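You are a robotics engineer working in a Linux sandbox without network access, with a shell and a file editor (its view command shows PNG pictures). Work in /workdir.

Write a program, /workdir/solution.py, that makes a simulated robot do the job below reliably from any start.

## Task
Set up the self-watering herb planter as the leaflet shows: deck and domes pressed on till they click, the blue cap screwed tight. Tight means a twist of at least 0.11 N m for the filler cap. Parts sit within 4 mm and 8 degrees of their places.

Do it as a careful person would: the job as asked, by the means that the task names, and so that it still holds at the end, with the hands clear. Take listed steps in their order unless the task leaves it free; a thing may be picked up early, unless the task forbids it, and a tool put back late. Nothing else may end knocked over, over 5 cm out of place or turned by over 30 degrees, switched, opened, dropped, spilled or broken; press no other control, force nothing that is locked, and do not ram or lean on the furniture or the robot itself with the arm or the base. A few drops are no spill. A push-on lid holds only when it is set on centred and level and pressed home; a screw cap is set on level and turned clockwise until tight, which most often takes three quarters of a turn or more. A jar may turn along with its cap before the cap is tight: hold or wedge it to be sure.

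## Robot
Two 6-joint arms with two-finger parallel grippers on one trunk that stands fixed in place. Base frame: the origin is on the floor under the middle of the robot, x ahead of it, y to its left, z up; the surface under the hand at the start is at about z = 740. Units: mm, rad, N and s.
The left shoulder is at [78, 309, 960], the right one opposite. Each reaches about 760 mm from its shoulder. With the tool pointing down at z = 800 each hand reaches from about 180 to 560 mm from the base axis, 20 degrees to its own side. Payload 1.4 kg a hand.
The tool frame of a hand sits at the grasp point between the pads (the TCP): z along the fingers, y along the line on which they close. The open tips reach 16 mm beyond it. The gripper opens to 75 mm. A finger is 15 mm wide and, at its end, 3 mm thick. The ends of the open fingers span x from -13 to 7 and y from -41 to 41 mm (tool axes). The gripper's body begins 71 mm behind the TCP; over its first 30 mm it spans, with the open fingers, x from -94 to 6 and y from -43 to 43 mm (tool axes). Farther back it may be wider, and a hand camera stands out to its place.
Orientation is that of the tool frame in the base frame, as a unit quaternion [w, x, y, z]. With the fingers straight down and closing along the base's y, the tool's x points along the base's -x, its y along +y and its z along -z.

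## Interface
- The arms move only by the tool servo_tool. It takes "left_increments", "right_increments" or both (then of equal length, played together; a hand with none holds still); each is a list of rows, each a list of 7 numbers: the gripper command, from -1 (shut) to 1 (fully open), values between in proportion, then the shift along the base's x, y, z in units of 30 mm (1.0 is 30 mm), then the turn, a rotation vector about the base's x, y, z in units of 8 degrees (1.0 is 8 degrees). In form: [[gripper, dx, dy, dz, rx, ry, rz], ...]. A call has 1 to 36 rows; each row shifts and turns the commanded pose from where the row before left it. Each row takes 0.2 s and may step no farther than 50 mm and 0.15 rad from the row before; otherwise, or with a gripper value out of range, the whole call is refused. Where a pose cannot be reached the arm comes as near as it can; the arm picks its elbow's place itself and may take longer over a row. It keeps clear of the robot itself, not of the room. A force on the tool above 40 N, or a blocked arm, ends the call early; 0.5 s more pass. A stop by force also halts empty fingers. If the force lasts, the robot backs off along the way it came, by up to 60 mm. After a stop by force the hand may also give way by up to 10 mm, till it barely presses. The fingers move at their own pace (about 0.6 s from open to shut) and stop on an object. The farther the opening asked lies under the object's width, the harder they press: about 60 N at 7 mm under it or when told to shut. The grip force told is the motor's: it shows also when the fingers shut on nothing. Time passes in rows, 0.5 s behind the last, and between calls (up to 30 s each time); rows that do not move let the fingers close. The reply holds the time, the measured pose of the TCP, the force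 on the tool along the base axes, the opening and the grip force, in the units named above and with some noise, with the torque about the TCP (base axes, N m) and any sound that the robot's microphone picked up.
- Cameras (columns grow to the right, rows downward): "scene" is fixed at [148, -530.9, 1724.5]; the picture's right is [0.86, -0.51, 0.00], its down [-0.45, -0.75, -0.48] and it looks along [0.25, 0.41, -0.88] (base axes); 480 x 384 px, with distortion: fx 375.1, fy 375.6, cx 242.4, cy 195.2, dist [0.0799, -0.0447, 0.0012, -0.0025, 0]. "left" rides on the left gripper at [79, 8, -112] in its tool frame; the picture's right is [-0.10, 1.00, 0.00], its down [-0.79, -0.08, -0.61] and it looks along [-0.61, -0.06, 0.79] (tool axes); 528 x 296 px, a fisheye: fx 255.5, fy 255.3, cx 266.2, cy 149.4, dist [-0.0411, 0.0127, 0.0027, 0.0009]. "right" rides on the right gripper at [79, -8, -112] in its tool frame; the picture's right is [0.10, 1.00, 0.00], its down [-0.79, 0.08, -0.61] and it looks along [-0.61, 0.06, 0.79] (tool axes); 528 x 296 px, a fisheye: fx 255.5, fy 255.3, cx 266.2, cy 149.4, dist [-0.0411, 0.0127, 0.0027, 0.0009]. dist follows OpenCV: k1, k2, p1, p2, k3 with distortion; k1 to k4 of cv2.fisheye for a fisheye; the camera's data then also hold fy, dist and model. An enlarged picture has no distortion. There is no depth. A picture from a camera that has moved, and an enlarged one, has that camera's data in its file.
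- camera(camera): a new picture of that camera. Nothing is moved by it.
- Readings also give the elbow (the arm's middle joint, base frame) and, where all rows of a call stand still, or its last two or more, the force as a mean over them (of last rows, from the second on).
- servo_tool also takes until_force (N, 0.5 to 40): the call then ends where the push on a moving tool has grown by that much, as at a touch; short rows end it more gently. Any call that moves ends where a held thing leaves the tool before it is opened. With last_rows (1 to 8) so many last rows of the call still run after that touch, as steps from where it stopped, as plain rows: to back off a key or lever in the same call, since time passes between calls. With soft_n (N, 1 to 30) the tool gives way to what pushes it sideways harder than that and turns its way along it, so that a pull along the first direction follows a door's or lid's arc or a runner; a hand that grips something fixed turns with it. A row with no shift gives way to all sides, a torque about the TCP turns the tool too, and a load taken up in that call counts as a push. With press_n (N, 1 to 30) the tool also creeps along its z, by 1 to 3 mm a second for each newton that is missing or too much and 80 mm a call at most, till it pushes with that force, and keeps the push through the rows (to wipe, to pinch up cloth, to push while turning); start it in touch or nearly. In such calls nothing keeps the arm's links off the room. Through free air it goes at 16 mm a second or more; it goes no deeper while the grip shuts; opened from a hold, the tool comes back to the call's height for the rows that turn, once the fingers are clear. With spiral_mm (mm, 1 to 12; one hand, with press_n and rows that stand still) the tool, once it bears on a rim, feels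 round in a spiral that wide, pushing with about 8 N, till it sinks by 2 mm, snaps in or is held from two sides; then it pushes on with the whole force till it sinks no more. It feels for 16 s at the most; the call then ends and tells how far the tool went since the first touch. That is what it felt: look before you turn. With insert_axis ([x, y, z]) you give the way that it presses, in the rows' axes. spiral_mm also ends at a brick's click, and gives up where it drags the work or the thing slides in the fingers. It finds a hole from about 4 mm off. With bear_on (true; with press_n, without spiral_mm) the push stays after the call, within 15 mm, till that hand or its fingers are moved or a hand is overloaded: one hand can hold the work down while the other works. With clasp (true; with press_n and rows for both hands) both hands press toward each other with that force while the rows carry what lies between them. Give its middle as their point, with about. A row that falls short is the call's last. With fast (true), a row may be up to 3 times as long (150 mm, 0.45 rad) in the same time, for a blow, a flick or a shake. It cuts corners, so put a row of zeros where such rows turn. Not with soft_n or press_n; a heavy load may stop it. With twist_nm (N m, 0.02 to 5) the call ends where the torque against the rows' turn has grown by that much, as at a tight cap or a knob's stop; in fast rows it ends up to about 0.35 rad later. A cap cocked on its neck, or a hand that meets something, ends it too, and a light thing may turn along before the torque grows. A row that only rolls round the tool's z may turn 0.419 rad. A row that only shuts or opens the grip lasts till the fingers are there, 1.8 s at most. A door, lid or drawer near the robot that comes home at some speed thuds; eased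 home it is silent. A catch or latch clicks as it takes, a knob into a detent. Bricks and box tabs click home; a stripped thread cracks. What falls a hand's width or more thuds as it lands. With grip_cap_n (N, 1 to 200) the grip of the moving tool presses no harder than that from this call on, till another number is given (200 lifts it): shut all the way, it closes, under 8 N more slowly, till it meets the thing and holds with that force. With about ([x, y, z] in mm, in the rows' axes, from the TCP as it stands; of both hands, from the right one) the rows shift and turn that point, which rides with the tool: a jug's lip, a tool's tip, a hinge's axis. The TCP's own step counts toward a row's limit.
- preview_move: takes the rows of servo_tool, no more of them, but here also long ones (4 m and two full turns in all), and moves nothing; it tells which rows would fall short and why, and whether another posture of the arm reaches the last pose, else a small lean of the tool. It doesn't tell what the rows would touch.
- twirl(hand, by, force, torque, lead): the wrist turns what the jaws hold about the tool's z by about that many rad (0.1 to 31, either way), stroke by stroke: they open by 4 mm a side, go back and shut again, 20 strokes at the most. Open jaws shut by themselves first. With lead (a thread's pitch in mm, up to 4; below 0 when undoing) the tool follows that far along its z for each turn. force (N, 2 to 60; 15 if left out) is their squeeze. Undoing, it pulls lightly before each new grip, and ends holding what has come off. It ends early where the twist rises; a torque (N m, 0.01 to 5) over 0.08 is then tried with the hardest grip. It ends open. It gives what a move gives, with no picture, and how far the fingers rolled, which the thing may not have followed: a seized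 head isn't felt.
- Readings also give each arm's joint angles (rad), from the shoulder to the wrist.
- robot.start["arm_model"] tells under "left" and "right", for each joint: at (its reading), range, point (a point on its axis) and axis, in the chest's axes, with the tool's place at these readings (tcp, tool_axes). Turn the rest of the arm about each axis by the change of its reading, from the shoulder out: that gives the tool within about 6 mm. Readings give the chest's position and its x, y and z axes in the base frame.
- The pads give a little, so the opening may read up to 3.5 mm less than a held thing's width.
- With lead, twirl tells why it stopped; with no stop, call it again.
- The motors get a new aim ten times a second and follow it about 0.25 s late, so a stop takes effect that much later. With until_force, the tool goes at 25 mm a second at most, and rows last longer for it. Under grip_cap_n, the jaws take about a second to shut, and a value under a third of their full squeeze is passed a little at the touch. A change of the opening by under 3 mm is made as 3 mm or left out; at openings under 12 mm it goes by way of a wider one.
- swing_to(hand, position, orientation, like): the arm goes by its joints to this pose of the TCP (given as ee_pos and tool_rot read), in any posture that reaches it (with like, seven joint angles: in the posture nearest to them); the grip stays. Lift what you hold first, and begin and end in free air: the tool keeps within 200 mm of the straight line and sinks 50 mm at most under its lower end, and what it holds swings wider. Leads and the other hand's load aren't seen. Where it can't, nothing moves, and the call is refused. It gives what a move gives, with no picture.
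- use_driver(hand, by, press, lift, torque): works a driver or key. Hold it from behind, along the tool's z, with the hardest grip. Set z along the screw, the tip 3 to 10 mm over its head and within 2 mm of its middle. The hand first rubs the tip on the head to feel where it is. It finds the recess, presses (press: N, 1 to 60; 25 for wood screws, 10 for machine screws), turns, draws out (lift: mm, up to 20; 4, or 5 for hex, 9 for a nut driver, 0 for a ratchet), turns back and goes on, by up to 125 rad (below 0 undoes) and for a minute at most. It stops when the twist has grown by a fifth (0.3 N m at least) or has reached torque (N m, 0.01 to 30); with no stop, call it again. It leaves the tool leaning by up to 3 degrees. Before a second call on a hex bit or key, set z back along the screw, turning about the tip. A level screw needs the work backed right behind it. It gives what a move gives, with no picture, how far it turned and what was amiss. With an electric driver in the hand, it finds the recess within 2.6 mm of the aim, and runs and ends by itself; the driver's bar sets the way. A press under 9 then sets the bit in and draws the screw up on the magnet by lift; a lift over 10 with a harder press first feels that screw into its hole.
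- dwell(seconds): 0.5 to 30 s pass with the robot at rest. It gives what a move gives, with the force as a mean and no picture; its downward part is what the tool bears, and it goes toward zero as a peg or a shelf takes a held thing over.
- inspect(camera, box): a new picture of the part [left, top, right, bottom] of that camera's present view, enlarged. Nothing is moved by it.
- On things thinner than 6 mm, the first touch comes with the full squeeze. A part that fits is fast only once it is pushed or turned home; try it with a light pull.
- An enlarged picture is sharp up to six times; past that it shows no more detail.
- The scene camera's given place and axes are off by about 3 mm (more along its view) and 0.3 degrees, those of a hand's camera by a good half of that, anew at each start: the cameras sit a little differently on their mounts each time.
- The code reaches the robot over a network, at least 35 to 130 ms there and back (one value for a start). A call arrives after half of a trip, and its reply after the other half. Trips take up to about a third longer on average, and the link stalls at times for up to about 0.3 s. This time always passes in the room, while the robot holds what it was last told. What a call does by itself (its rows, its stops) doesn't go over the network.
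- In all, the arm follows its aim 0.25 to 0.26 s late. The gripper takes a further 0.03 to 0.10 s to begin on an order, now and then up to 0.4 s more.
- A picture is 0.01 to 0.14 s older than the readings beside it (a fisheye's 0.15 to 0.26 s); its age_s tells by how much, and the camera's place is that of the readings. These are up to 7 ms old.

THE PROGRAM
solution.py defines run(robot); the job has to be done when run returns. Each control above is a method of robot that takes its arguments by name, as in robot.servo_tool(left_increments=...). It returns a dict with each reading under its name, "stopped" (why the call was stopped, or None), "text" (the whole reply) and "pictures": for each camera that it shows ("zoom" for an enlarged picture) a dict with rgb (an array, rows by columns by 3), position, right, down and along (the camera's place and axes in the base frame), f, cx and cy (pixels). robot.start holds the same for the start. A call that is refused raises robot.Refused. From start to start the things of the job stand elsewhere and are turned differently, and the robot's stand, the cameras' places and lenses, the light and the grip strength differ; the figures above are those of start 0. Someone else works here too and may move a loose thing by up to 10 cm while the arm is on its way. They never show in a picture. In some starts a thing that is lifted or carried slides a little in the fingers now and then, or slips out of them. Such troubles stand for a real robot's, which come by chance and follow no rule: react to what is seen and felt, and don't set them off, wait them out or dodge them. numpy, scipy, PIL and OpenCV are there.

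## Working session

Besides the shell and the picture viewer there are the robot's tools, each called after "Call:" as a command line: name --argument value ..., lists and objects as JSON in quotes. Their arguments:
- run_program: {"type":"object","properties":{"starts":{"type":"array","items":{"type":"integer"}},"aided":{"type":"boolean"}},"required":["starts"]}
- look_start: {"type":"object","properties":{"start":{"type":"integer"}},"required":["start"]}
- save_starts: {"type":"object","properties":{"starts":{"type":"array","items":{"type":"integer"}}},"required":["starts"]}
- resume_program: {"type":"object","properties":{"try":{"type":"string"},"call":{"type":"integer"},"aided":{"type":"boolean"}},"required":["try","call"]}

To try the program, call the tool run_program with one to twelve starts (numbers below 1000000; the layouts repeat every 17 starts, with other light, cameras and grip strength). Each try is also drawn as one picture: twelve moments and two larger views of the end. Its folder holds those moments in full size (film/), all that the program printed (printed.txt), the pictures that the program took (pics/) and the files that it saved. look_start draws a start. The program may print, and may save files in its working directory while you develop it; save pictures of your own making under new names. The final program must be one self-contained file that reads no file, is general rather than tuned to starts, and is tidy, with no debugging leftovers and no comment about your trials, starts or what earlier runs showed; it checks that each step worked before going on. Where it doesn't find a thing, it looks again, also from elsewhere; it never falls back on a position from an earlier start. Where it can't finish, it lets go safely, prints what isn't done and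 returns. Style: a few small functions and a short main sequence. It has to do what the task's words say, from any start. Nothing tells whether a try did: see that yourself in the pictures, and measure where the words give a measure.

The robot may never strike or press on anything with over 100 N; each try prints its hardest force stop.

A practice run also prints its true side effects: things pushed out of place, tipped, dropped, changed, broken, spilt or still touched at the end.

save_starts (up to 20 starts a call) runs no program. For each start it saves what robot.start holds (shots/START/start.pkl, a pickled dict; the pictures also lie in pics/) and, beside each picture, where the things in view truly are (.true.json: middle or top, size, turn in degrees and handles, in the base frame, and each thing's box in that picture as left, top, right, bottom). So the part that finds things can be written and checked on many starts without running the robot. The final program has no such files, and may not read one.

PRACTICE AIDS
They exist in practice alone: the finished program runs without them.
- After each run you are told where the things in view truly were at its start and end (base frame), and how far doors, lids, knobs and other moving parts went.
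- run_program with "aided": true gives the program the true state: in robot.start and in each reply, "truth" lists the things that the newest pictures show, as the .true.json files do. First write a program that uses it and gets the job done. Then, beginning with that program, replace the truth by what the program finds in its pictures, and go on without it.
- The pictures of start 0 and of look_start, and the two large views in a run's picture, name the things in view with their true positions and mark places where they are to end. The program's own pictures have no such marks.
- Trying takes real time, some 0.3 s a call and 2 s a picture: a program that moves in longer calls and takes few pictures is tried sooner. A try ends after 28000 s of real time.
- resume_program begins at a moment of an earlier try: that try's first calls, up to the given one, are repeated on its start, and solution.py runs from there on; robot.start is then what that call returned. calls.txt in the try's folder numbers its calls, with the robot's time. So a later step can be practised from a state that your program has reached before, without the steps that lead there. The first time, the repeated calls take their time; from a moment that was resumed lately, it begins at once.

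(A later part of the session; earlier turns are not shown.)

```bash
    Shun is what speaks against going on with the grasp that holds the part now."""
    grasps = all_grasps(arms, thing.kind, TILTS + SIDE_TILTS * bool(thing.lying and not thing.grasp))
    if thing.grasp:
        thing.grasp.hold = inv(thing.local)
        grasps.insert(0, thing.grasp)
        options = [(np.r_[0, np.full(len(grasps) - 1, np.inf)], [np.eye(4)])]
    else:
        options = [best_turns(grasps, thing, blocks, True)]
    steepest = 0.6 if thing.kind in ("wick", "float") else 0.85
    unfit = np.array([np.inf if grasp.blind else 100 * max(grasp.tilt - steepest, 0) ** 2 for grasp in grasps])
    unfit[0] += shun
    for goal in goals:
        costs, turns = best_turns(grasps, goal, blocks, False)
        options.append((costs + unfit * bool(goal.mouth), turns))
    least = options[0][0].min() + min(option[0].min() for option in options[1:])
    spots, upright = [thing, *goals], [rest for rest in rests if not rest.lying]
    for more, enough in (([], least + 2.2), (upright, 11), ([rest for rest in rests if rest.lying], 0)):
        spots += more
        options += [best_turns(grasps, spot, blocks, True) for spot in more]
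        cost, k = cheapest_start(np.array([option[0] for option in options]), len(goals))
        if cost <= enough:
            break
    trace("plan", thing.kind, cost, k)  # DEV
    if cost > 40:
        raise Trouble(f"there is no way to bring the {thing.kind} to its place")
    chosen = (options[0][0] + options[k][0]).argmin()
    for n in (0, k):
        spots[n].local = spots[n].local @ options[n][1][chosen]
    return grasps[chosen], spots[k]
''')
E
python /tmp/e1.py
cat > src/h_bench.py <<'E'


# ---------------------------------------------------------------- the bench

COUNTS = {"wick": 3, "float": 1, "cup": 3, "pellet": 3, "dome": 3, "cap": 1, **dict.fromkeys(MARKERS, 1)}
# Places to look from and to wait at, as Arm.around takes them.
LOOKOUTS = ((30, 240, 990, 0, -5), (35, 340, 980, 0, 10), (35, 440, 900, 0, 0), (28, 510, 910, 45, 25),
            (48, 510, 915, -45, 30), (40, 430, 900, -15, 42), (60, 430, 920, -65, 5), (10, 420, 900, 60, 10),
            (5, 500, 930, -45, 25), (-5, 490, 920, 0, 22), (-25, 490, 930, 15, 20), (-35, 400, 930, 0, 10),
            (-5, 330, 930, 0, 0), (-10, 230, 980, 0, -5), (-45, 260, 980, 0, -5))
PARKED = (-35, 290, 1000)
# How far a thing may lie from where it is thought to be: shifts and turns.
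LOOSELY, ROUGHLY, NEARLY = (12, 12, 12, 0.2, 0.2, 0.2), (15, 15, 6, 0.03, 0.03, 0.2), (4, 4, 3, 0.015, 0.015, 0.05)


class Bench:
    """The arms and all that is known of the table."""

    def __init__(self, robot):
        self.robot, self.sounds = robot, []
        self.arms = [Arm(robot, side, self.sounds) for side in HANDS]
        self.things, self.table = [Thing("room", pose((0, 0, TABLE)))], None
        self.trough = self.deck = self.wood = self.active = self.deck_home = None
        self.chance = np.random.default_rng(0)

    def loose(self, kind):
        return [thing for thing in self.things if thing.kind == kind and not thing.fitted]

    def fitted(self, kind):
        return [thing for thing in self.things if thing.kind == kind and thing.fitted]

    def blocks(self, *but):
        return blocks_of([thing for thing in self.things if not thing.grasp and thing not in but])

    def balls(self, arm):
        return np.vstack([hand_balls(round(max(arm.opening, arm.opening_asked)))]
                         + [part_balls(thing.kind, thing.local) for thing in self.things if thing.on is arm])

    def shape_of(self, thing):
        return "planter" if thing is self.trough and self.deck.on is thing else thing.kind

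    def travel(self, arm, goal):
        """Takes a hand through free air to a pose; the other one first gets out of the way."""
        if self.active not in (arm, None):
            self.park(self.active)
        self.active = arm
        for _ in range(3):
            if arm.follow(*way_to(arm, goal, self.balls(arm), self.blocks())):
                return
        raise Trouble(f"the {arm.side} arm was stopped on its way")

    def park(self, arm):
        self.travel(arm, arm.around(*PARKED))
        self.active = None

    def look(self, arm, at=None):
        """A picture from a hand's camera, enlarged around some points if any are given."""
        if at is None:
            view = View(self.robot.camera(camera=arm.side)["pictures"][arm.side], self.wood)
            self.wood = view.wood
        else:
            pixels = project(arm.lens, apply(inv(arm.camera), at))
            half = np.clip(np.ptp(pixels, axis=0).max() / 2 + 14, 45, 140)
            size = np.array(arm.lens["rgb"].shape[1::-1])
            middle = np.clip((pixels.min(0) + pixels.max(0)) / 2, half, size - half)
            box = np.r_[middle - half, middle + half].round().astype(int).tolist()
            view = View(self.robot.inspect(camera=arm.side, box=box)["pictures"]["zoom"], self.wood, True)
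        view.camera, view.hiders = arm.camera, own_fingers(arm.mount, arm.opening)
        return view

    def look_at(self, arm, thing, *more):
        """A picture that is enlarged around a part and some more points, unless the part is large."""
        shape = SHAPES[thing.kind]
        return self.look(arm, np.vstack([apply(thing.place, shape.points), *more]) if shape.radius < 100 else None)

    def look_round(self, scatter, near=None):
        """Yields arms with their views of the table from many places, never twice from quite the same."""
        if near is not None:
            yield self.active, self.look(self.active)
        for arm in sorted(self.arms, key=lambda arm: arm is not self.active):
            arm.opening_asked = OPEN * (not arm.holding)
            goals = [arm.around(*(lookout + scatter * self.chance.uniform((-8, -25, 0, -15, -5), (8, 0, 40, 15, 8))))
                     for lookout in LOOKOUTS]
            if near is not None:
                goals.sort(key=lambda goal: norm(apply(goal, (-40, 0, 150)) - near))
            for goal in goals:
                if np.isfinite(arm.solve(goal)).all() and room_for(goal[None], self.balls(arm), self.blocks()).min() > 18:
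                    self.travel(arm, goal)
                    yield arm, self.look(arm)

    def sight(self, views, thing, doubt, span=10.0, slide=0.0, least=0.5, guesses=()):
        """Corrects a thing's pose by pictures from one place, also starting from guesses; tells whether it was there."""
        camera, name = views[0].camera, self.shape_of(thing)
        hiders = views[0].hiders + [
            (solid, inv(camera) @ other.place) for other in self.things
            if other.kind in SHAPES and other is not thing and not (name == "planter" and other is self.deck)
            and norm(other.place[:3, 3] - thing.place[:3, 3]) < SHAPES[other.kind].radius + SHAPES[name].radius + 110
            for solid in SHAPES[other.kind].covers]
        if thing.lying:
            doubt = np.repeat([max(doubt[:3]), max(doubt[3:])], 3)
        seen, share, _ = best_fit(views, SHAPES[name], inv(camera) @ [thing.place, *guesses], doubt, hiders, span, slide)
        trace("sighted", views, name, inv(camera) @ thing.place, seen, share, hiders, doubt, span, slide)  # DEV
        if share > least:
            thing.place = camera @ seen
        return share > least

    def survey(self):
        """Finds all that is on the table, and on the way learns how far the arms' readings are off."""
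        looks, places = [], {}
        for arm in self.arms:
            self.park(arm)
        for attempt in range(3):
            for arm, view in self.look_round(attempt):
                looks.append((arm, arm.reading - arm.slack, view))
                trace("view", arm.side, arm.reading, arm.slack, arm.seen_mount, view.lens)  # DEV
            for arm in self.arms:
                arm.seen_mount = find_mount([view for by, _, view in looks if by is arm], arm.seen_mount)
            places = find_oblongs(self.arms, looks)
            for arm, joints, view in looks:
                view.camera = arm.forward(joints + arm.offsets) @ arm.mount
            if len(places) == 2 and (self.take_stock([view for _, _, view in looks], places) or attempt):
                return
        raise Trouble("trough or deck is nowhere to be seen")

    def take_stock(self, views, places):
        """Lists the things that the views show; tells whether all parts are among them."""
        self.trough, self.deck = Thing("trough", places["trough"]), Thing("deck", places["deck"])
        self.deck_home, self.table = places["deck"], table_top(views)
        self.things[1:] = [self.trough, self.deck, Thing("leaflet", find_leaflet(views))]
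        room = clearances(at_height(GRID, 1), self.blocks(self.things[0])).min(-1) * self.table
        self.things.append(Thing("holder", find_holder(views)))
        found = [(score, kind, place) for kind, bulk in BULK.items() for place, score in peaks(
            sum(evidence(view, kind, bulk) for view in views) * (room > max(bulk[2] - 3, 3)), 2 * bulk[3] + 8)]
        for score, kind, place in sorted(found, key=lambda item: -item[0]):
            taken = any(norm(thing.place[:2, 3] - place) < BULK[thing.kind][2] + BULK[kind][2]
                        for thing in self.things if thing.kind in BULK)
            if not taken and len(self.loose(kind)) < COUNTS[kind]:
                self.things.append(Thing(kind, pose((*place, TABLE))))
                trace("stock", kind, place, score)  # DEV
        markers = [thing for thing in self.things if thing.kind in MARKERS]
        row = min([(0, -1)] + [a.place[:2, 3] - b.place[:2, 3] for a in markers for b in markers], key=lambda way: way[1])
        for marker in markers:
            marker.place, marker.mouth = pose(marker.place[:3, 3] + UP * RACK_Z, yaw=np.arctan2(row[1], row[0])), 14.0
            self.things.append(Thing("rack", pose(-RACK_Z * UP), marker))
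        return all(len(self.loose(kind)) == count for kind, count in COUNTS.items())

    def floors(self):
        """How high above the table a part would lie in each cell."""
        floors = np.zeros(GRID.shape[:2])
        for thing, top in ((self.trough, FLOOR), (self.deck, DECK_TOP)):
            inside = (np.abs(apply(inv(thing.place), at_height(GRID, 0))[..., :2]) < (150, 60)).all(-1)
            floors[inside] = thing.place[2, 3] + top - TABLE
        return floors

    def find(self, thing, near=None):
        """Looks for a thing that is not where it was thought to be: from here, then from all round."""
        trace("say", "find", thing.kind, thing.place[:3, 3])  # DEV
        for arm, view in self.look_round(1, thing.place[:3, 3] if near is None else near):
            if self.discover_oblong(view, thing) if thing.kind in OBLONGS else self.discover(arm, view, thing):
                trace("say", "found", thing.kind, thing.place[:3, 3], np.degrees(lean(thing.place, np.eye(4))))  # DEV
                return
        raise Trouble(f"the {thing.kind} is nowhere to be seen")

    def discover_oblong(self, view, thing):
        found = sight_oblong(view, view.camera, view.hiders, self.shape_of(thing), thing.place)
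        if found:
            place = view.camera @ found[0]
            thing.place = place if place[:3, 0] @ thing.place[:3, 0] > 0 else place @ HALF_TURN
        return found

    def discover(self, arm, view, thing):
        """Looks closely at a part's last place and at likely spots of a view; tells whether it stands or lies at one."""
        kind, floors = thing.kind, self.floors()
        others = [other.place[:3, 3] for other in self.things if other.kind == kind and other is not thing]
        score = evidence(view, kind, FLAT_BULK if kind in MARKERS else BULK[kind], floors)
        if kind == "wick":
            score = np.maximum(score, evidence(view, kind, FLAT_BULK, floors))
        for other in others:
            score[norm(GRID - other[:2], axis=-1) < BULK[kind][3] + 10] = 0
        spots = [pose((*place, TABLE + floors[(GRID == place).all(-1)][0]))
                 for place, _ in peaks(score * self.table, 25, 0.06)[:3]]
        tries = [(thing.local, thing.on, thing.mouth, [])] + [(at, None, 0.0, at @ lying_poses(kind, 24)) for at in spots]
        for thing.local, thing.on, thing.mouth, guesses in tries:
            points = np.vstack([apply(guess, SHAPES[kind].points) for guess in (thing.place, *guesses)])
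            if (view.shows(apply(inv(view.camera), points)).mean() > 0.9
                    and self.sight([self.look(arm, points)], thing, LOOSELY, 6, 14, 0.7, guesses)
                    and all(norm(other - thing.place[:3, 3]) > 12 for other in others)):
                return True
        thing.local, thing.on, thing.mouth, _ = tries[0]
        return False
E
cat > src/i_handle.py <<'E'


# ---------------------------------------------------------------- taking and putting

SQUEEZE = {"deck": 200, **dict.fromkeys(MARKERS, 50)}
DECK_WEIGHT = 1.6
# How far above its seat a part that is caught loosely at first begins to fit closely.
SNUG = {"deck": 7.0, "dome": 12.0}
# How far beside and above its seat a part may be seen when it is in.
SEATED = {"deck": (3.8, 4.6), "cap": (5.0, 2.8)}
HELD, SLID = (0.7, 0.7, 1.5, 0.02, 0.02, 0.015), (5, 5, 9, 0.15, 0.15, 0.05)
# Where to aim, try by try: outward and sideways from the middle of a hole.
AIMS = ((0.7, 0), (2, 0), (-1.5, 0), (1, -2), (1, 2))


def spot_part(bench, arm, thing):
    """Finds a part that should be before the hand; tells whether it is where it was thought to be."""
    view = bench.look(arm)
    if thing.on is not None:
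        bench.sight([view], thing.root, ROUGHLY, 14, 30)
    expected = thing.place
    if (bench.sight([view], thing, ROUGHLY, 12, 35)
            and bench.sight([bench.look_at(arm, thing)], thing, NEARLY, 4, least=0.6)):
        trace("say", "spot", thing.kind, gap(expected, thing.place) * (1, 1, 1, 57, 57, 57))  # DEV
        return norm(gap(expected, thing.place)[:3]) < 20 and lean(expected, thing.place) < 0.2
    thing.place = expected
    bench.find(thing)
    return False


def approach(bench, thing, grasp):
    """Brings the open fingers to a part; tells whether it was where it was thought to be."""
    arm = grasp.arm
    arm.opening_asked = min(grasp.width + 20, OPEN)
    bench.travel(arm, grasp.backed(raised(thing.aimed_at @ grasp.hold, thing.mouth)))
    if not spot_part(bench, arm, thing):
        return False
    arm.glide(grasp.backed(thing.aimed_at @ grasp.hold, 0.35), thing.aimed_at @ grasp.hold)
    return True


def close_on(bench, thing, grasp, force):
    """Brings the open fingers round a part that is just before them and shuts them; tells whether they hold it."""
    arm = grasp.arm
    for attempt in range(3):
        if not bench.sight([bench.look_at(arm, thing)], thing, NEARLY, 6, 12):
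            return False
        goal = thing.aimed_at @ grasp.hold
        miss = (inv(arm.place) @ goal)[:3, 3]
        trace("say", "  at", attempt, miss)  # DEV
        if abs(miss[2]) < 2.7 and norm(miss[:2]) < 5 or attempt == 2:
            break
        arm.glide(grasp.backed(goal, 0.25), goal, speed=8)
    if thing.lying:
        arm.dip(arm.place, thing.place @ grasp.hold, 1.5)
    elif norm(miss[:2]) > 1.2:
        arm.trim(arm.place, goal, arm.place[:3, 2])
    arm.grip(0, force)
    trace("say", "  grip", arm.opening, arm.reply[arm.side + "_gripper_force"], (inv(arm.place) @ goal)[:3, 3])  # DEV
    return -4.5 < arm.opening - grasp.width < 2


def take(bench, thing, grasp):
    """Picks up a part; tells whether that worked."""
    arm = grasp.arm
    if not approach(bench, thing, grasp):
        return False
    if not close_on(bench, thing, grasp, SQUEEZE.get(thing.kind, 20)):
        let_go(grasp)
        return False
    for other in bench.things:
        if other.on is thing:
            other.hand_to(thing.on)
    thing.hand_to(arm)
    thing.local[1, 3] -= (thing.local @ grasp.hold)[1, 3]
    thing.grasp, arm.holding, arm.burden = grasp, True, DECK_WEIGHT * (thing is bench.deck)
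    arm.glide(raised(arm.place, thing.mouth + LIFT), free=False)
    return True


def let_go(grasp):
    """Opens the fingers and backs off."""
    arm = grasp.arm
    arm.holding, arm.burden = False, 0.0
    arm.relax()
    if arm.opening_asked < grasp.width:
        arm.grip(max(arm.opening, grasp.width) + 9)
    with suppress(Trouble):
        arm.glide(grasp.backed(arm.place, 0.3), grasp.backed(arm.place))


def see_both(bench, thing, spot, first=False):
    """Looks at the held part and at what it is to go onto; tells whether the latter was seen."""
    arm = thing.on
    wide = bench.look(arm)
    close = [] if thing.kind == "deck" else [bench.look_at(arm, thing, raised(spot.place, spot.mouth)[:3, 3])]
    if not bench.sight(close or [wide], thing, HELD, 4, least=0.7):
        swung = [arm.place @ turned_about(10 * UP, (0, angle, 0)) @ thing.local for angle in (-0.6, -0.3, 0.3, 0.6)]
        if not bench.sight(close or [wide], thing, SLID, 12, 25, 0.6, swung):
            trace("say", "  held not seen")  # DEV
    if spot.on is None:
        return True
    if first:
        spot.root.place = levelled(spot.root.place, TABLE)
        bench.sight([wide], spot.root, ROUGHLY, 14, 35)
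    seen = bench.sight([wide] + close, spot.root, NEARLY, 6)
    if spot.on is not spot.root and not first:
        bench.sight(close, spot.on, (1.5, 1.5, 1, 0.01, 0.01, 0.01), 3)
    return seen


def offset(spot, thing):
    """Where a thing is from a spot, in the room's axes."""
    return thing.place[:3, 3] - spot.place[:3, 3]


def over(spot, thing, height):
    """The tool's pose that has the held thing so high over a spot."""
    return raised(spot.place, height) @ inv(thing.local)


def slip_in(bench, thing, spot, aim):
    """One try at putting the held part into or onto what takes it; tells whether it got to its seat."""
    arm, snug, is_deck = thing.on, min(SNUG.get(thing.kind, 99), spot.mouth), thing is bench.deck
    height, radius = spot.mouth if offset(spot, thing)[2] > snug + 8 else snug, 120 if is_deck else 18
    arm.glide(over(spot, thing, height + 12), over(spot, thing, height + 6), speed=9)
    see_both(bench, thing, spot)
    tell("over", spot, thing)  # DEV
    if height > snug:
        arm.trim(thing.place, spot.place, UP, radius)
        arm.glide(over(spot, thing, snug + 5), speed=5, free=False)
        see_both(bench, thing, spot)
        tell("near", spot, thing)  # DEV
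    sideways = arm.place[:3, 1] * (1, 1, 0)
    target = pose(np.cross(sideways, UP) * aim[0] + sideways * aim[1]) @ spot.place
    arm.dip(thing.place, raised(target, snug), 8.5, radius)
    tell("in", spot, thing)  # DEV
    if offset(spot, thing)[2] > snug - 4:
        arm.rub(thing.place, raised(target, offset(spot, thing)[2] - 5.5), 0.025 * is_deck)
        tell("rub", spot, thing)  # DEV
    if snug > 8 and offset(spot, thing)[2] < snug - 4:
        arm.glide(raised(arm.place, -1 - max(offset(spot, thing)[2], 0)), speed=5, push=2.0)
        tell("down", spot, thing)  # DEV
    if thing.kind in ("deck", "dome", "cap", *MARKERS):
        arm.relax()
        see_both(bench, thing, spot)
        tell("seen", spot, thing)  # DEV
    miss, (beside, above) = offset(spot, thing), SEATED.get(thing.kind, (5.0, 5.5))
    return norm(miss[:2]) < beside and miss[2] < above


def stands_on(bench, arm, thing, seat):
    """Looks whether a part that was let go is on its seat; if not, finds where it is instead."""
    if seat.on is not None:
        bench.sight([bench.look(arm)], seat.root, NEARLY, 6)
    view = bench.look_at(arm, thing)
    if not any(bench.sight([view], thing, *wide, 0.65) for wide in ((NEARLY, 6, 12), (SLID, 14, 40))):
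        tell("unseen", seat, thing)  # DEV
        bench.find(thing)
        return False
    tell("left", seat, thing)  # DEV
    sight, miss = seat.place[:3, 3] - view.camera[:3, 3], offset(seat, thing)
    if norm(np.cross(miss, sight)) > 5 * norm(sight) or norm(miss) > 7.5 or lean(seat.place, thing.place) > 0.13:
        return False
    thing.local = seat.local
    return True


def come_over(bench, thing, spot):
    """Carries the held part to above a spot; tells whether both are still as they were thought to be."""
    grasp, expected = thing.grasp, spot.place
    bench.travel(grasp.arm, grasp.backed(over(spot, thing, spot.mouth), 0.8))
    if not see_both(bench, thing, spot, True):
        bench.find(spot.root)
        return False
    slid = gap(inv(grasp.hold), thing.local)
    trace("say", "  held", slid * (1, 1, 1, 57, 57, 57))  # DEV
    return norm(slid[:3]) < 7 and norm(slid[3:]) < 0.13 and norm(gap(expected, spot.place)[:3]) < 30


def lower(bench, thing, spot):
    """Sets the held part down on a spot, or into it; tells whether it got there."""
    if spot.mouth:
        return any(slip_in(bench, thing, spot, aim) for aim in AIMS)
    thing.on.glide(over(spot, thing, 14), over(spot, thing, 4), speed=9)
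    thing.on.dip(thing.place, spot.place, 3)
    tell("down", spot, thing)  # DEV
    return True


def release(thing, spot):
    """Lets go of a part that should be at a spot; gives the seat that it should sink to."""
    grasp, seat = thing.grasp, Thing(thing.kind, raised(spot.local, -spot.fall), spot.on)
    thing.grasp, thing.on, thing.local, thing.mouth = None, spot.on, seat.local, spot.mouth
    let_go(grasp)
    return seat


def bring(bench, thing, goals):
    """Brings a part to one of the goals, setting it down on the way where one grasp will not do."""
    shun = 0.0
    for _ in range(12):
        grasp, spot = next_move(bench.arms, thing, goals, rests_for(bench, thing, goals[0]), bench.blocks(thing), shun)
        trace("say", "==", thing.kind, thing.place[:3, 3], grasp.arm.side, round(np.degrees(grasp.tilt)), grasp.width, "to", spot.place[:3, 3], TR[-1][2])  # DEV
        shun = 0.0
        try:
            if (thing.grasp or take(bench, thing, grasp)) and come_over(bench, thing, spot):
                if not lower(bench, thing, spot):
                    shun = 10.0
                    grasp.arm.glide(over(spot, thing, spot.mouth + 12), free=False)
                elif stands_on(bench, grasp.arm, thing, release(thing, spot)) and spot in goals:
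                    return
        except Dropped:
            trace("say", "DROPPED", thing.place[:3, 3])  # DEV
            fell = thing.place
            release(thing, Thing(thing.kind, fell, None, 22.0) if thing is bench.deck else spot)
            bench.find(thing, fell[:3, 3])
        except OutOfReach as trouble:
            trace("say", "REACH", trouble)  # DEV
            shun = 3.0 * bool(thing.grasp)
    raise Trouble(f"the {thing.kind} would not go to its place")


def table_spots(bench, thing, near, count):
    """Free places for a part on the table, the nearest to a point first."""
    inner = cv2.erode(bench.table.astype(np.uint8), np.ones((19, 19))) > 0
    points = at_height(GRID[::13, ::13][inner[::13, ::13]], 1)
    points = points[clearances(points, bench.blocks(thing, bench.things[0])).min(1) > SHAPES[thing.kind].radius + 28]
    return [pose(point - UP) for point in points[np.argsort(norm(points - near, axis=1))[:count]]]


def rests_for(bench, thing, goal):
    """Where a part may be set down for a new grasp."""
    kind, between = thing.kind, (thing.place[:3, 3] + goal.place[:3, 3]) * (0.4, 0.5, 0.5)
    if kind == "deck":
        spots = [Thing(kind, pose((x, y, 0)) @ bench.deck_home @ pose(yaw=rad(angle + end)))
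                 for x in (0, 25) for y in (0, 40) for angle in (-24, -12, 0, 12, 24) for end in (0, 180)]
    elif kind in MARKERS:
        spots = [Thing(kind, pose((x, SLOT_Y, TOP)), bench.trough, 14.0) for x in CUP_X]
    else:
        spots = [Thing(kind, place) for place in table_spots(bench, thing, between, 20)]
    if kind in ("wick", "float") and not bench.deck.fitted:
        spots += [Thing(kind, pose((x, y, DECK_TOP)), bench.deck)
                  for x, y in ((-65, -22), (5, -22), (75, -15), (78, 30), (-65, 38), (-133, 30), (-133, -25))]
    if kind != "deck" and (thing.lying or thing.grasp):
        spots += [Thing(kind, place @ side) for place in table_spots(bench, thing, between, 12)[::3]
                  for side in lying_poses(kind, 12)]
    blocks = bench.blocks(thing)
    return [spot for spot in spots if room_for(raised(spot.place, spot.mouth + 9)[None], part_balls(kind), blocks).min() > 7]


# ---------------------------------------------------------------- pressing and screwing

SLANT = 0.18
TIGHT = 0.2


def snapped(bench):
    return bench.sounds[-1:] == ["snap"]


def press(bench, thing, rise, forces):
    """Pushes with the shut fingers on the top of a part of the planter, ever harder; tells whether it clicked.

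    The push leans outward, which is easier on the arm; it aims at the part's underside, which lies rise lower."""
    button = Thing("button", pose(apply(inv(bench.trough.place) @ thing.place, (0, 0, rise + 6))), bench.trough)
    grasps = all_grasps(bench.arms, "button")
    costs, turns = best_turns(grasps, button, bench.blocks(), False)
    k = (costs + [3 * abs(grasp.tilt - 0.25) for grasp in grasps]).argmin()
    grasp, arm, button.local = grasps[k], grasps[k].arm, button.local @ turns[k] @ pose((-0.7 * SLANT * rise, 0, 0))
    trace("say", "== press", button.local[:3, 3], arm.side, round(np.degrees(grasp.tilt)), costs[k])  # DEV
    for force in forces:
        arm.opening_asked = 0
        bench.travel(arm, grasp.backed(button.place @ grasp.hold, 0.6))
        if not bench.sight([bench.look(arm)], bench.trough, ROUGHLY, 14, 35):
            bench.find(bench.trough)
            continue
        arm.glide(button.place @ grasp.hold, speed=9)
        arm.dip(arm.place @ inv(grasp.hold), raised(button.place, -6), 4)
        trace("say", "  touch", (inv(button.place) @ arm.place @ inv(grasp.hold))[:3, 3])  # DEV
        arm.bear(force * (SLANT * button.place[:3, 0] - UP))
        trace("say", "  bear", force, (inv(button.place) @ arm.place @ inv(grasp.hold))[:3, 3])  # DEV
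        arm.glide(grasp.backed(arm.place, 0.6), free=False)
        if snapped(bench):
            break
    return snapped(bench)


def widest_sweep(bench, cap):
    """The grasp that turns the cap farthest with ease, the cap's turn to begin at, and how far it goes."""
    options, turns, blocks = [], spins("cap"), bench.blocks(cap)
    for grasp in all_grasps(bench.arms, "cap"):
        costs = grasp.strain(cap.place @ turns, 0, 20, blocks)
        for steps in (4, 6, 8, 10):
            worst = np.max([np.roll(costs, k) for k in range(steps + 1)], axis=0)
            options.append((worst.min() + 10 / steps, len(options), grasp, turns[worst.argmin()], rad(10 * steps)))
    trace("say", "== screw", cap.place[:3, 3], min(options)[2].arm.side, round(np.degrees(min(options)[2].tilt)), f"{min(options)[0]:.1f}/{np.degrees(min(options)[4]):.0f}/{min(options)[2].short}")  # DEV
    return min(options)[2:]


def stroke(cap, grasp, sweep):
    """Turns the gripped cap clockwise and brings the open fingers back; gives the twist, going by the wrist's lag."""
    arm, begin, held = grasp.arm, levelled(cap.place, cap.place[2, 3]), inv(cap.place) @ grasp.arm.place
    held[:3, :3] = grasp.hold[:3, :3]
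    path = arm.solve(begin @ spin(2, -np.linspace(0, sweep, 21)[1:]) @ held)
    path, arm.burden = np.vstack([arm.joints, path[np.isfinite(path).all(1)]]), -2.0
    free = arm.follow(path, 23.0, free=False, twist_nm=TIGHT)
    twist, turned = STIFFNESS[5] * (path[-1] - arm.joints)[5] if free else np.inf, -gap(begin @ held, arm.place)[5]
    trace("say", "  stroke", round(np.degrees(turned)), twist, cap.local[2, 3] - TOP, np.degrees(lean(cap.place, np.eye(4))), np.degrees(yaw_of(cap.root.place)), arm.reply[arm.side + "_moment"][2])  # DEV
    arm.burden = 0.0
    arm.relax()
    arm.grip(grasp.width + 20)
    arm.glide(*(begin @ spin(2, -np.linspace(turned, 0, 8)) @ grasp.hold), speed=35)
    return twist


def tighten(bench, cap):
    """Turns the cap stroke by stroke till it is down and has withstood three strokes; tells whether it has."""
    grasp, start, sweep = widest_sweep(bench, cap)
    cap.local, twists, heights = cap.local @ start, [], []
    there, tight = approach(bench, cap, grasp), False
    while there and not tight and len(twists) * sweep < 9 * np.pi and close_on(bench, cap, grasp, 12):
        heights.append(cap.local[2, 3] - TOP)
        twists.append(stroke(cap, grasp, sweep))
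        easy = min(np.percentile(np.minimum(twists, 1), 25), 0.12)
        tight = len(twists) > 2 and min(twists[-3:]) > easy + 0.09 and np.median(heights[-3:]) < 3.2
        bench.sight([bench.look(grasp.arm)], bench.trough, ROUGHLY, 8)
    let_go(grasp)
    return tight
E
cat > src/z_main.py <<'E'


# ---------------------------------------------------------------- the job

def fit(bench, kind, position, mouth, on=None, fall=0.0):
    """Brings the nearest loose part of a kind to a position on the trough, or on another part."""
    goal = Thing(kind, pose(position), on or bench.trough, mouth, fall)
    if not bench.loose(kind):
        bench.things.append(Thing(kind, pose((0, 0, TABLE))))
        bench.find(bench.things[-1], goal.place[:3, 3])
    thing = min(bench.loose(kind), key=lambda part: norm(offset(goal, part)))
    bring(bench, thing, [goal])
    thing.fitted = True
    return thing


def click_on(bench, kind, position, mouth, on, forces):
    """Sets a part on and presses it till it clicks; sets it on anew if it will not."""
    for _ in range(3):
        bench.sounds.clear()
        thing = fit(bench, kind, position, mouth, on)
        if snapped(bench) or press(bench, thing, DECK_TOP if kind == "deck" else SHAPES[kind].height, forces):
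            return
        thing.fitted = False
    raise Trouble(f"the {kind} would not click")


def clear_behind(bench):
    """Brings forward the parts that the growing planter would put out of reach."""
    planter = [Thing("deck", pose((0, 0, DECK_Z)), bench.trough)]
    for kind, height in (("cup", TOP - 28), ("pellet", TOP - 23), ("dome", TOP + 3), ("cap", None)):
        planter += [Thing(kind, pose((x, CUP_Y, height)), bench.trough) for x in CUP_X if height]
        for thing in bench.loose(kind):
            grasps, blocks = all_grasps(bench.arms, kind), bench.blocks(thing)
            now, later = (best_turns(grasps, thing, both, True)[0].min()
                          for both in (blocks, np.vstack([blocks, blocks_of(planter)])))
            trace("behind", kind, now, later)  # DEV
            if later > now + 4:
                spots = table_spots(bench, thing, thing.place[:3, 3] * (0.7, 1, 1), 40)
                bring(bench, thing, [Thing(kind, spot) for spot in spots
                                     if min(norm((spot - big.place)[:2, 3]) for big in (bench.deck, bench.trough)) > 235])


def set_wicks(bench):
    for x in CUP_X:
        fit(bench, "wick", (x, CUP_Y, FLOOR), 14)


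def set_float(bench):
    fit(bench, "float", (*FLOAT_XY, FLOOR), 22)


def set_deck(bench):
    clear_behind(bench)
    click_on(bench, "deck", (0, 0, DECK_Z), 22, bench.trough, (20, 26, 32))


def set_cups(bench):
    for x in CUP_X:
        fit(bench, "cup", (x, CUP_Y, TOP - 28), 28)


def set_pellets(bench):
    for cup in bench.fitted("cup"):
        fit(bench, "pellet", (0, 0, 16), 27, cup, 11)


def set_domes(bench):
    for cup in bench.fitted("cup"):
        click_on(bench, "dome", (0, 0, 31), 21, cup, (20, 24, 28))


def set_markers(bench):
    rack = np.mean([thing.place[:3, 3] for thing in bench.loose("rack") or [bench.trough]], axis=0)
    for kind, x in sorted(zip(MARKERS, CUP_X), key=lambda slot: -norm(apply(bench.trough.place, (slot[1], 0, 0)) - rack)):
        fit(bench, kind, (x, SLOT_Y, TOP), 14)


def set_cap(bench):
    cap = None
    for _ in range(4):
        if cap is None or cap.on is None or norm(cap.local[:2, 3] - NECK_XY) > 9:
            cap = fit(bench, "cap", (*NECK_XY, TOP + 6.5), 5.5)
            cap.mouth = 0.0
        cap.fitted = tighten(bench, cap)
        if cap.fitted:
            return
    raise Trouble("the cap would not get tight")


def clear_off(bench):
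    """Sets down on the table what a hand still holds, and takes the hands away."""
    for thing in bench.things:
        if thing.grasp:
            places = [bench.deck_home] if thing is bench.deck else table_spots(bench, thing, thing.place[:3, 3], 12)
            sides = [] if thing is bench.deck else lying_poses(thing.kind, 6)
            bring(bench, thing, [Thing(thing.kind, place @ side) for place in places for side in (np.eye(4), *sides)])
    if bench.active:
        bench.park(bench.active)


STEPS = {"finding the parts": Bench.survey, "wicks": set_wicks, "float": set_float, "deck": set_deck, "cups": set_cups,
         "pellets": set_pellets, "domes": set_domes, "markers": set_markers, "cap": set_cap}


def run(robot):
    bench, to_do = Bench(robot), list(STEPS)
    bench, to_do = resumed(robot, bench, to_do)  # DEV
    try:
        while to_do:
            snap(bench, to_do)  # DEV
            guarded(STEPS[to_do[0]], bench)  # DEV
            if 0: STEPS[to_do[0]](bench)
            to_do.pop(0)
    except Trouble as trouble:
        print(f"Not done: {', '.join(to_do)} ({trouble}).")
    with suppress(Trouble):
        clear_off(bench)
    dump()  # DEV
E
cat > /tmp/e2.py <<'E'
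exec(open('/tmp/ed.py').read())
sub('a','class Dropped(Trouble):','''class OutOfReach(Trouble):
    """An arm cannot get to a pose."""


class Dropped(Trouble):''')
sub('d','raise Trouble(f"the {self.side} arm does not reach")','raise OutOfReach(f"the {self.side} arm does not reach")')
sub('g','raise Trouble(f"the {arm.side} arm does not reach")','raise OutOfReach(f"the {arm.side} arm does not reach")')
sub('h','raise Trouble(f"the {arm.side} arm was stopped on its way")','raise OutOfReach(f"the {arm.side} arm was stopped on its way")')
sub('i','        except OutOfReach as trouble:\n            trace("say", "REACH", trouble)  # DEV\n','        except OutOfReach:\n            trace("say", "REACH")  # DEV\n')
sub('i','    with suppress(Trouble):\n        arm.glide(grasp.backed(arm.place, 0.3)','    with suppress(OutOfReach):\n        arm.glide(grasp.backed(arm.place, 0.3)')
t='dev/trace.py'
sub(t,"v.n=len(PICS); PICS.append((dict(v.lens,rgb=cv2.imencode('.png',v.lens['rgb'])[1]),v.wood,v.camera))","v.n=len(PICS); PICS.append(0); keep('pics.pkl',(dict(v.lens,rgb=cv2.imencode('.png',v.lens['rgb'])[1]),v.wood,v.camera))")
sub(t,"def plog(*a)","def keep(f,x):\n    with open(f,'ab') as h: pickle.dump(x,h)\ndef plog(*a)")
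sub(t,"    else: TR.append((tag,*a))","    elif tag=='view': keep('views.pkl',a)\n    else: TR.append((tag,*a))")
sub(t,"; pickle.dump(PICS,open('pics.pkl','wb'))","")
cut(t,"def stroke_log",None,'''def guarded(step,bench):
    try: step(bench)
    except Trouble as t:
        print('TROUBLE',step.__name__,t); plog('TROUBLE',step.__name__,t)
        if step.__name__ in('survey','set_deck') or any(t.grasp for t in bench.things): raise
    except Exception:
        import traceback; plog('CRASH',traceback.format_exc()); dump(); raise
''')
sub(t,"things=[dict(t.__dict__,on=ix(t.on))","things=[dict(t.__dict__,grasp=None,on=ix(t.on))")
sub(t,"    if tag=='say': plog(","    if tag=='behind' and a[2]>a[1]+1: plog('   stock behind',a[0],'%.1f %.1f'%a[1:])\n    if tag=='say': plog(")
t='dev/off.py'
sub(t,"def views(run,s):","""def stream(f):
    with open(f,'rb') as h:
        while h.peek(1): yield pickle.load(h)
def views(run,s):""")
sub(t,"    for t in pickle.load(open(f'/workdir/runs/{run}_start{s}/trace.pkl','rb')):\n        if t[0]=='view':","    for t in (pickle.load(open(f'/workdir/runs/{run}_start{s}/trace.pkl','rb')) if int(run)<17 else [('view',*x) for x in stream(f'/workdir/runs/{run}_start{s}/views.pkl')]):\n        if t[0]=='view':")
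sub(t,"P=pickle.load(open(f'/workdir/runs/{run}_start{s}/pics.pkl','rb')); out=[]","P=list(stream(f'/workdir/runs/{run}_start{s}/pics.pkl')); P=P[0] if int(run)<17 else P; out=[]")
t='dev/sim.py'
sub(t,"b.things+=T; b.free=np.ones(GRID.shape[:2],bool)","b.things+=T+[Thing('holder',pose((366,b.deck.place[1,3]-275,TABLE),yaw=np.pi/2))]; b.table=(GRID[...,0]>245)&(GRID[...,1]>-500)&(GRID[...,1]<700)\n    if 'tweak' in globals(): tweak(b)")
sub(t,"class V: pass","class V: pass\n_stroke=stroke\ndef stroke(c,g,s): _stroke(c,g,s); c.local[2,3]-=2; return 1.0\n_let=let_go\ndef let_go(g): R.width=0; _let(g)\ndef keep(*a): pass")
sub(t,"def close_on(b,t,g,f): R.width=g.width-1;","def close_on(b,t,g,f): R.width=g.width-1;")
sub(t,"if l.startswith(('   way','   !!')): o+=' '+l.strip()[:12]","if l.startswith(('   way','   !!','REACH','   stock')): o+=' '+l.strip().replace('stock ','')[:24]")
E
python /tmp/e2.py && ./build.sh && sh /tmp/simall.sh 0 1 2 3 4 5 6 7 8 9 10 11 12 13 14 15 16
```

```text
 File "/workdir/dev/sim.py", line 48, in <module>
 File "/workdir/dev/sim.py", line 48, in <module>
 File "/workdir/src/f_parts.py", line 42, in evidence
 File "/workdir/src/f_parts.py", line 42, in evidence
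 File "/workdir/src/h_bench.py", line 159, in find
 File "/workdir/src/h_bench.py", line 159, in find
 File "/workdir/src/h_bench.py", line 175, in discover
 File "/workdir/src/h_bench.py", line 175, in discover
 File "<string>", line 10, in fit
 File "<string>", line 10, in fit
 File "<string>", line 112, in run
 File "<string>", line 112, in run
 File "<string>", line 64, in guarded
 File "<string>", line 64, in guarded
 File "<string>", line 83, in set_cap
 File "<string>", line 83, in set_cap
 ^^^^^^^^^
 ^^^^^^^^^
 if self.discover_oblong(view, thing) if thing.kind in OBLONGS else self.discover(arm, view, thing):
 if self.discover_oblong(view, thing) if thing.kind in OBLONGS else self.discover(arm, view, thing):
 middles, mask, wood = at_height(GRID, floor + (low + high) / 2), view.mask(kind), view.mask("wood")
 middles, mask, wood = at_height(GRID, floor + (low + high) / 2), view.mask(kind), view.mask("wood")
 score = evidence(view, kind, FLAT_BULK if kind in MARKERS else BULK[kind], floors)
 score = evidence(view, kind, FLAT_BULK if kind in MARKERS else BULK[kind], floors)
 try: run(R)
 try: run(R)
 ~~~^^^
 ~~~^^^
 ~~~~~~~~~~~~~^^^^^^^^^^^^^^^^^^
 ~~~~~~~~~~~~~^^^^^^^^^^^^^^^^^^
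0 wiR35(3.3) wiL28 wiR35 wiR28 flR28 deL0 deL20 prL28 cuL28 cuL28 cuL35 peL28 peL35 peL35 doL28 prL28 doL35 prL28 doL35 prR28 baR35(3.1) baL28 thR47(3.0) miR35 caR28 1.8/80/False scR35 | t 804 calls 331 pics 219 cpu 17
AttributeError: 'V' object has no attribute 'mask'
AttributeError: 'V' object has no attribute 'mask'
Traceback (most recent call last):
Traceback (most recent call last):
1 wiR10 wiL20 wiR57(5.8) wiL20 wiR28 flR20 deL20 prL20 cuL28 cuL28 cuL35 peL28 peL28 peL35 doL20 prL20 doL28 prL28 doL35 prR28 baR28 baL28 thR41 miR28 caR28 2.1/80/False scR35 | t 811 calls 330 pics 221 cpu 26
2 wiR35 wiR10 wiL20 wiL35 flL28 deL0 deL20 prL20 cuL28 cuL41 cuL20 peL35 peL28 peL41 doL28 prL28 doL20 way -3.0 prL20 doL28 prL20 miR47(4.6) miL41 thL47(3.5) baR47 caR28(4.5) caL20 1.7/100/True scL20 | t 845 calls 341 pics 224 cpu 39
3 wiR28 wiR28 wiL28 flR0 flL28 deL0(5.0) deL-15(4.0) way -8.5 deL20 prL20 cuL35 cuL35 cuL28 peL28 peL35 peL57(4.9) peL28 doL28 prR28 doL35 prR20 doL28 prL20 miR47(3.1) thR41 baR28 caR47(3.3) 1.7/100/False scL28 | t 854 calls 340 pics 218 cpu 27
4 wiR20 wiL28 wiR35 flL35 deL0(15.2) way -3.2 deL10(14.1) prL20 cuR35 cuL28 cuL20 peL35 peL47 peL-15 doL35 prR20 doL28 prL28 doL28 prL20 miR47(3.5) thR35 baR35 caR47(3.4) 1.7/100/False scL28 | t 789 calls 308 pics 201 cpu 28
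5 wiL35 wiR35 wiR41(3.8) flR20 deL0 deL28 prR35 cuL35 cuL41 way -2.3 cuL41 peL47 peL41 peL35 doL47 prR35 doL41 prL35 doL35 prL35 baR28(3.3) baL35 thR35 miR28 caR28 2.3/80/False scR47 | t 798 calls 326 pics 212 cpu 21
6 wiL28 wiR0 wiL28 wiR35 flR28 deL0 deL20 prL28 cuL28 cuL28 cuL35 peL35 peL28 peL28 doL35 prL35 doL28 prL28 doL35 prL28 baR35(3.1) baL28 thR47 miR35 caR35 2.4/60/False scR47 | t 797 calls 332 pics 219 cpu 24
7 wiL28 wiR35 wiR28 flR20 deL20 prL28 cuL35 cuL35 cuL35 peL35 peL35 peL41 way -1.1 doL35 prL28 doL35 prL35 doL41 prR28 baR41(3.6) baL28 thR47 miR41 caR28 1.9/80/False scR35 | t 752 calls 307 pics 207 cpu 15
8 wiR35 wiR47(3.9) wiR28 wiR20 flR20 deR0 deR20 prR20 cuL28 cuL35 cuL41 peL28 peR35 peL47 doL41 prL28 doL35 prR28 doL0 doR28 prR28 baR35 thR28 miR20 caR28 2.4/60/False scR35 | t 785 calls 325 pics 213 cpu 26
9 wiR35 wiR28 wiR20 flR10 deR0 deR20 prR20 cuL28 cuL52(3.7) cuL41 peL41 peL35 peL35 doL47 prR20 doL35 prR28 doL28 prL28 baR35 thR28 miR20 caR28 2.1/80/False scR35 | t 744 calls 307 pics 201 cpu 13
10 wiR28 wiL20 wiR35 wiR28 flR20 behind pellet 1.7 32.9 peL41(3.3) deL10 deL20 prL20 cuL20 cuL28 cuL28 peL28(3.3) way -10.5 peL28 peL28 doL28 prL20 doL28 prL20 doL35 prL28 baR28 baL28 thR35 miR28 caR28 2.2/80/False scR41 | t 833 calls 342 pics 225 cpu 31
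11 wiR28(3.7) wiL20 wiL20 wiR28 flR20 deL10 prL20 cuL20 cuL52(3.3) cuL28 peL28 peL20 peL28 doL28 prL20 doL28 prL20 doL35 prL28 baR28 baL28 thR41 miR28 | t 680 calls 282 pics 194 cpu 19
12 wiL35 wiR35 wiR28 flR20 deL10 prL20 cuL35 cuL20 cuL28 peL28 peL20 peL20 doL28 prL20 doL20 prL20 doL20 prL20 baR35 baL20 thR35 miR35 caR35 2.0/80/False scR35 | t 737 calls 304 pics 207 cpu 14
13 wiR0(3.3) wiL20 wiR35 wiR35 flR20 deL10 prL20 cuL20 cuL28 cuL28 peL28 peL28 peL47 doL20 prL20 doL28 prL20 doL35 prR28 baR47 thR35 miR28 caR28 2.0/80/False scR35 | t 738 calls 303 pics 203 cpu 21
14 wiR35 wiR28 wiR28 flR20 deR20 prR20 cuL28 cuL41 cuL47 peL28 peL47 peL41 doL28 prL28 doL47 prR28 doL35 prR28 baR28 thR28 miR20 caR28 2.8/60/False scR47 | t 715 calls 295 pics 197 cpu 12
15 wiR28 wiR35 wiR20 flR10 behind pellet 0.8 1.9 deR10 prR20 cuL28 cuL35 cuL41 peR35(3.6) way -8.8 peL28 peL41 doL35 prR20 doL28 prL28 doL0 doR20 prR20 baR28 thR20 miR20 caR28 2.0/80/True scR20 | t 738 calls 302 pics 202 cpu 18
16 wiR35 wiR35 wiR28 flR20 deL20 prR28 cuL28 cuL35 cuL41 peL28 peR35 peL52(4.1) doL28 prL28 doL41 prR28 doL35 prL35 baR41 thR28 miR20 | t 638 calls 257 pics 176 cpu 14
```

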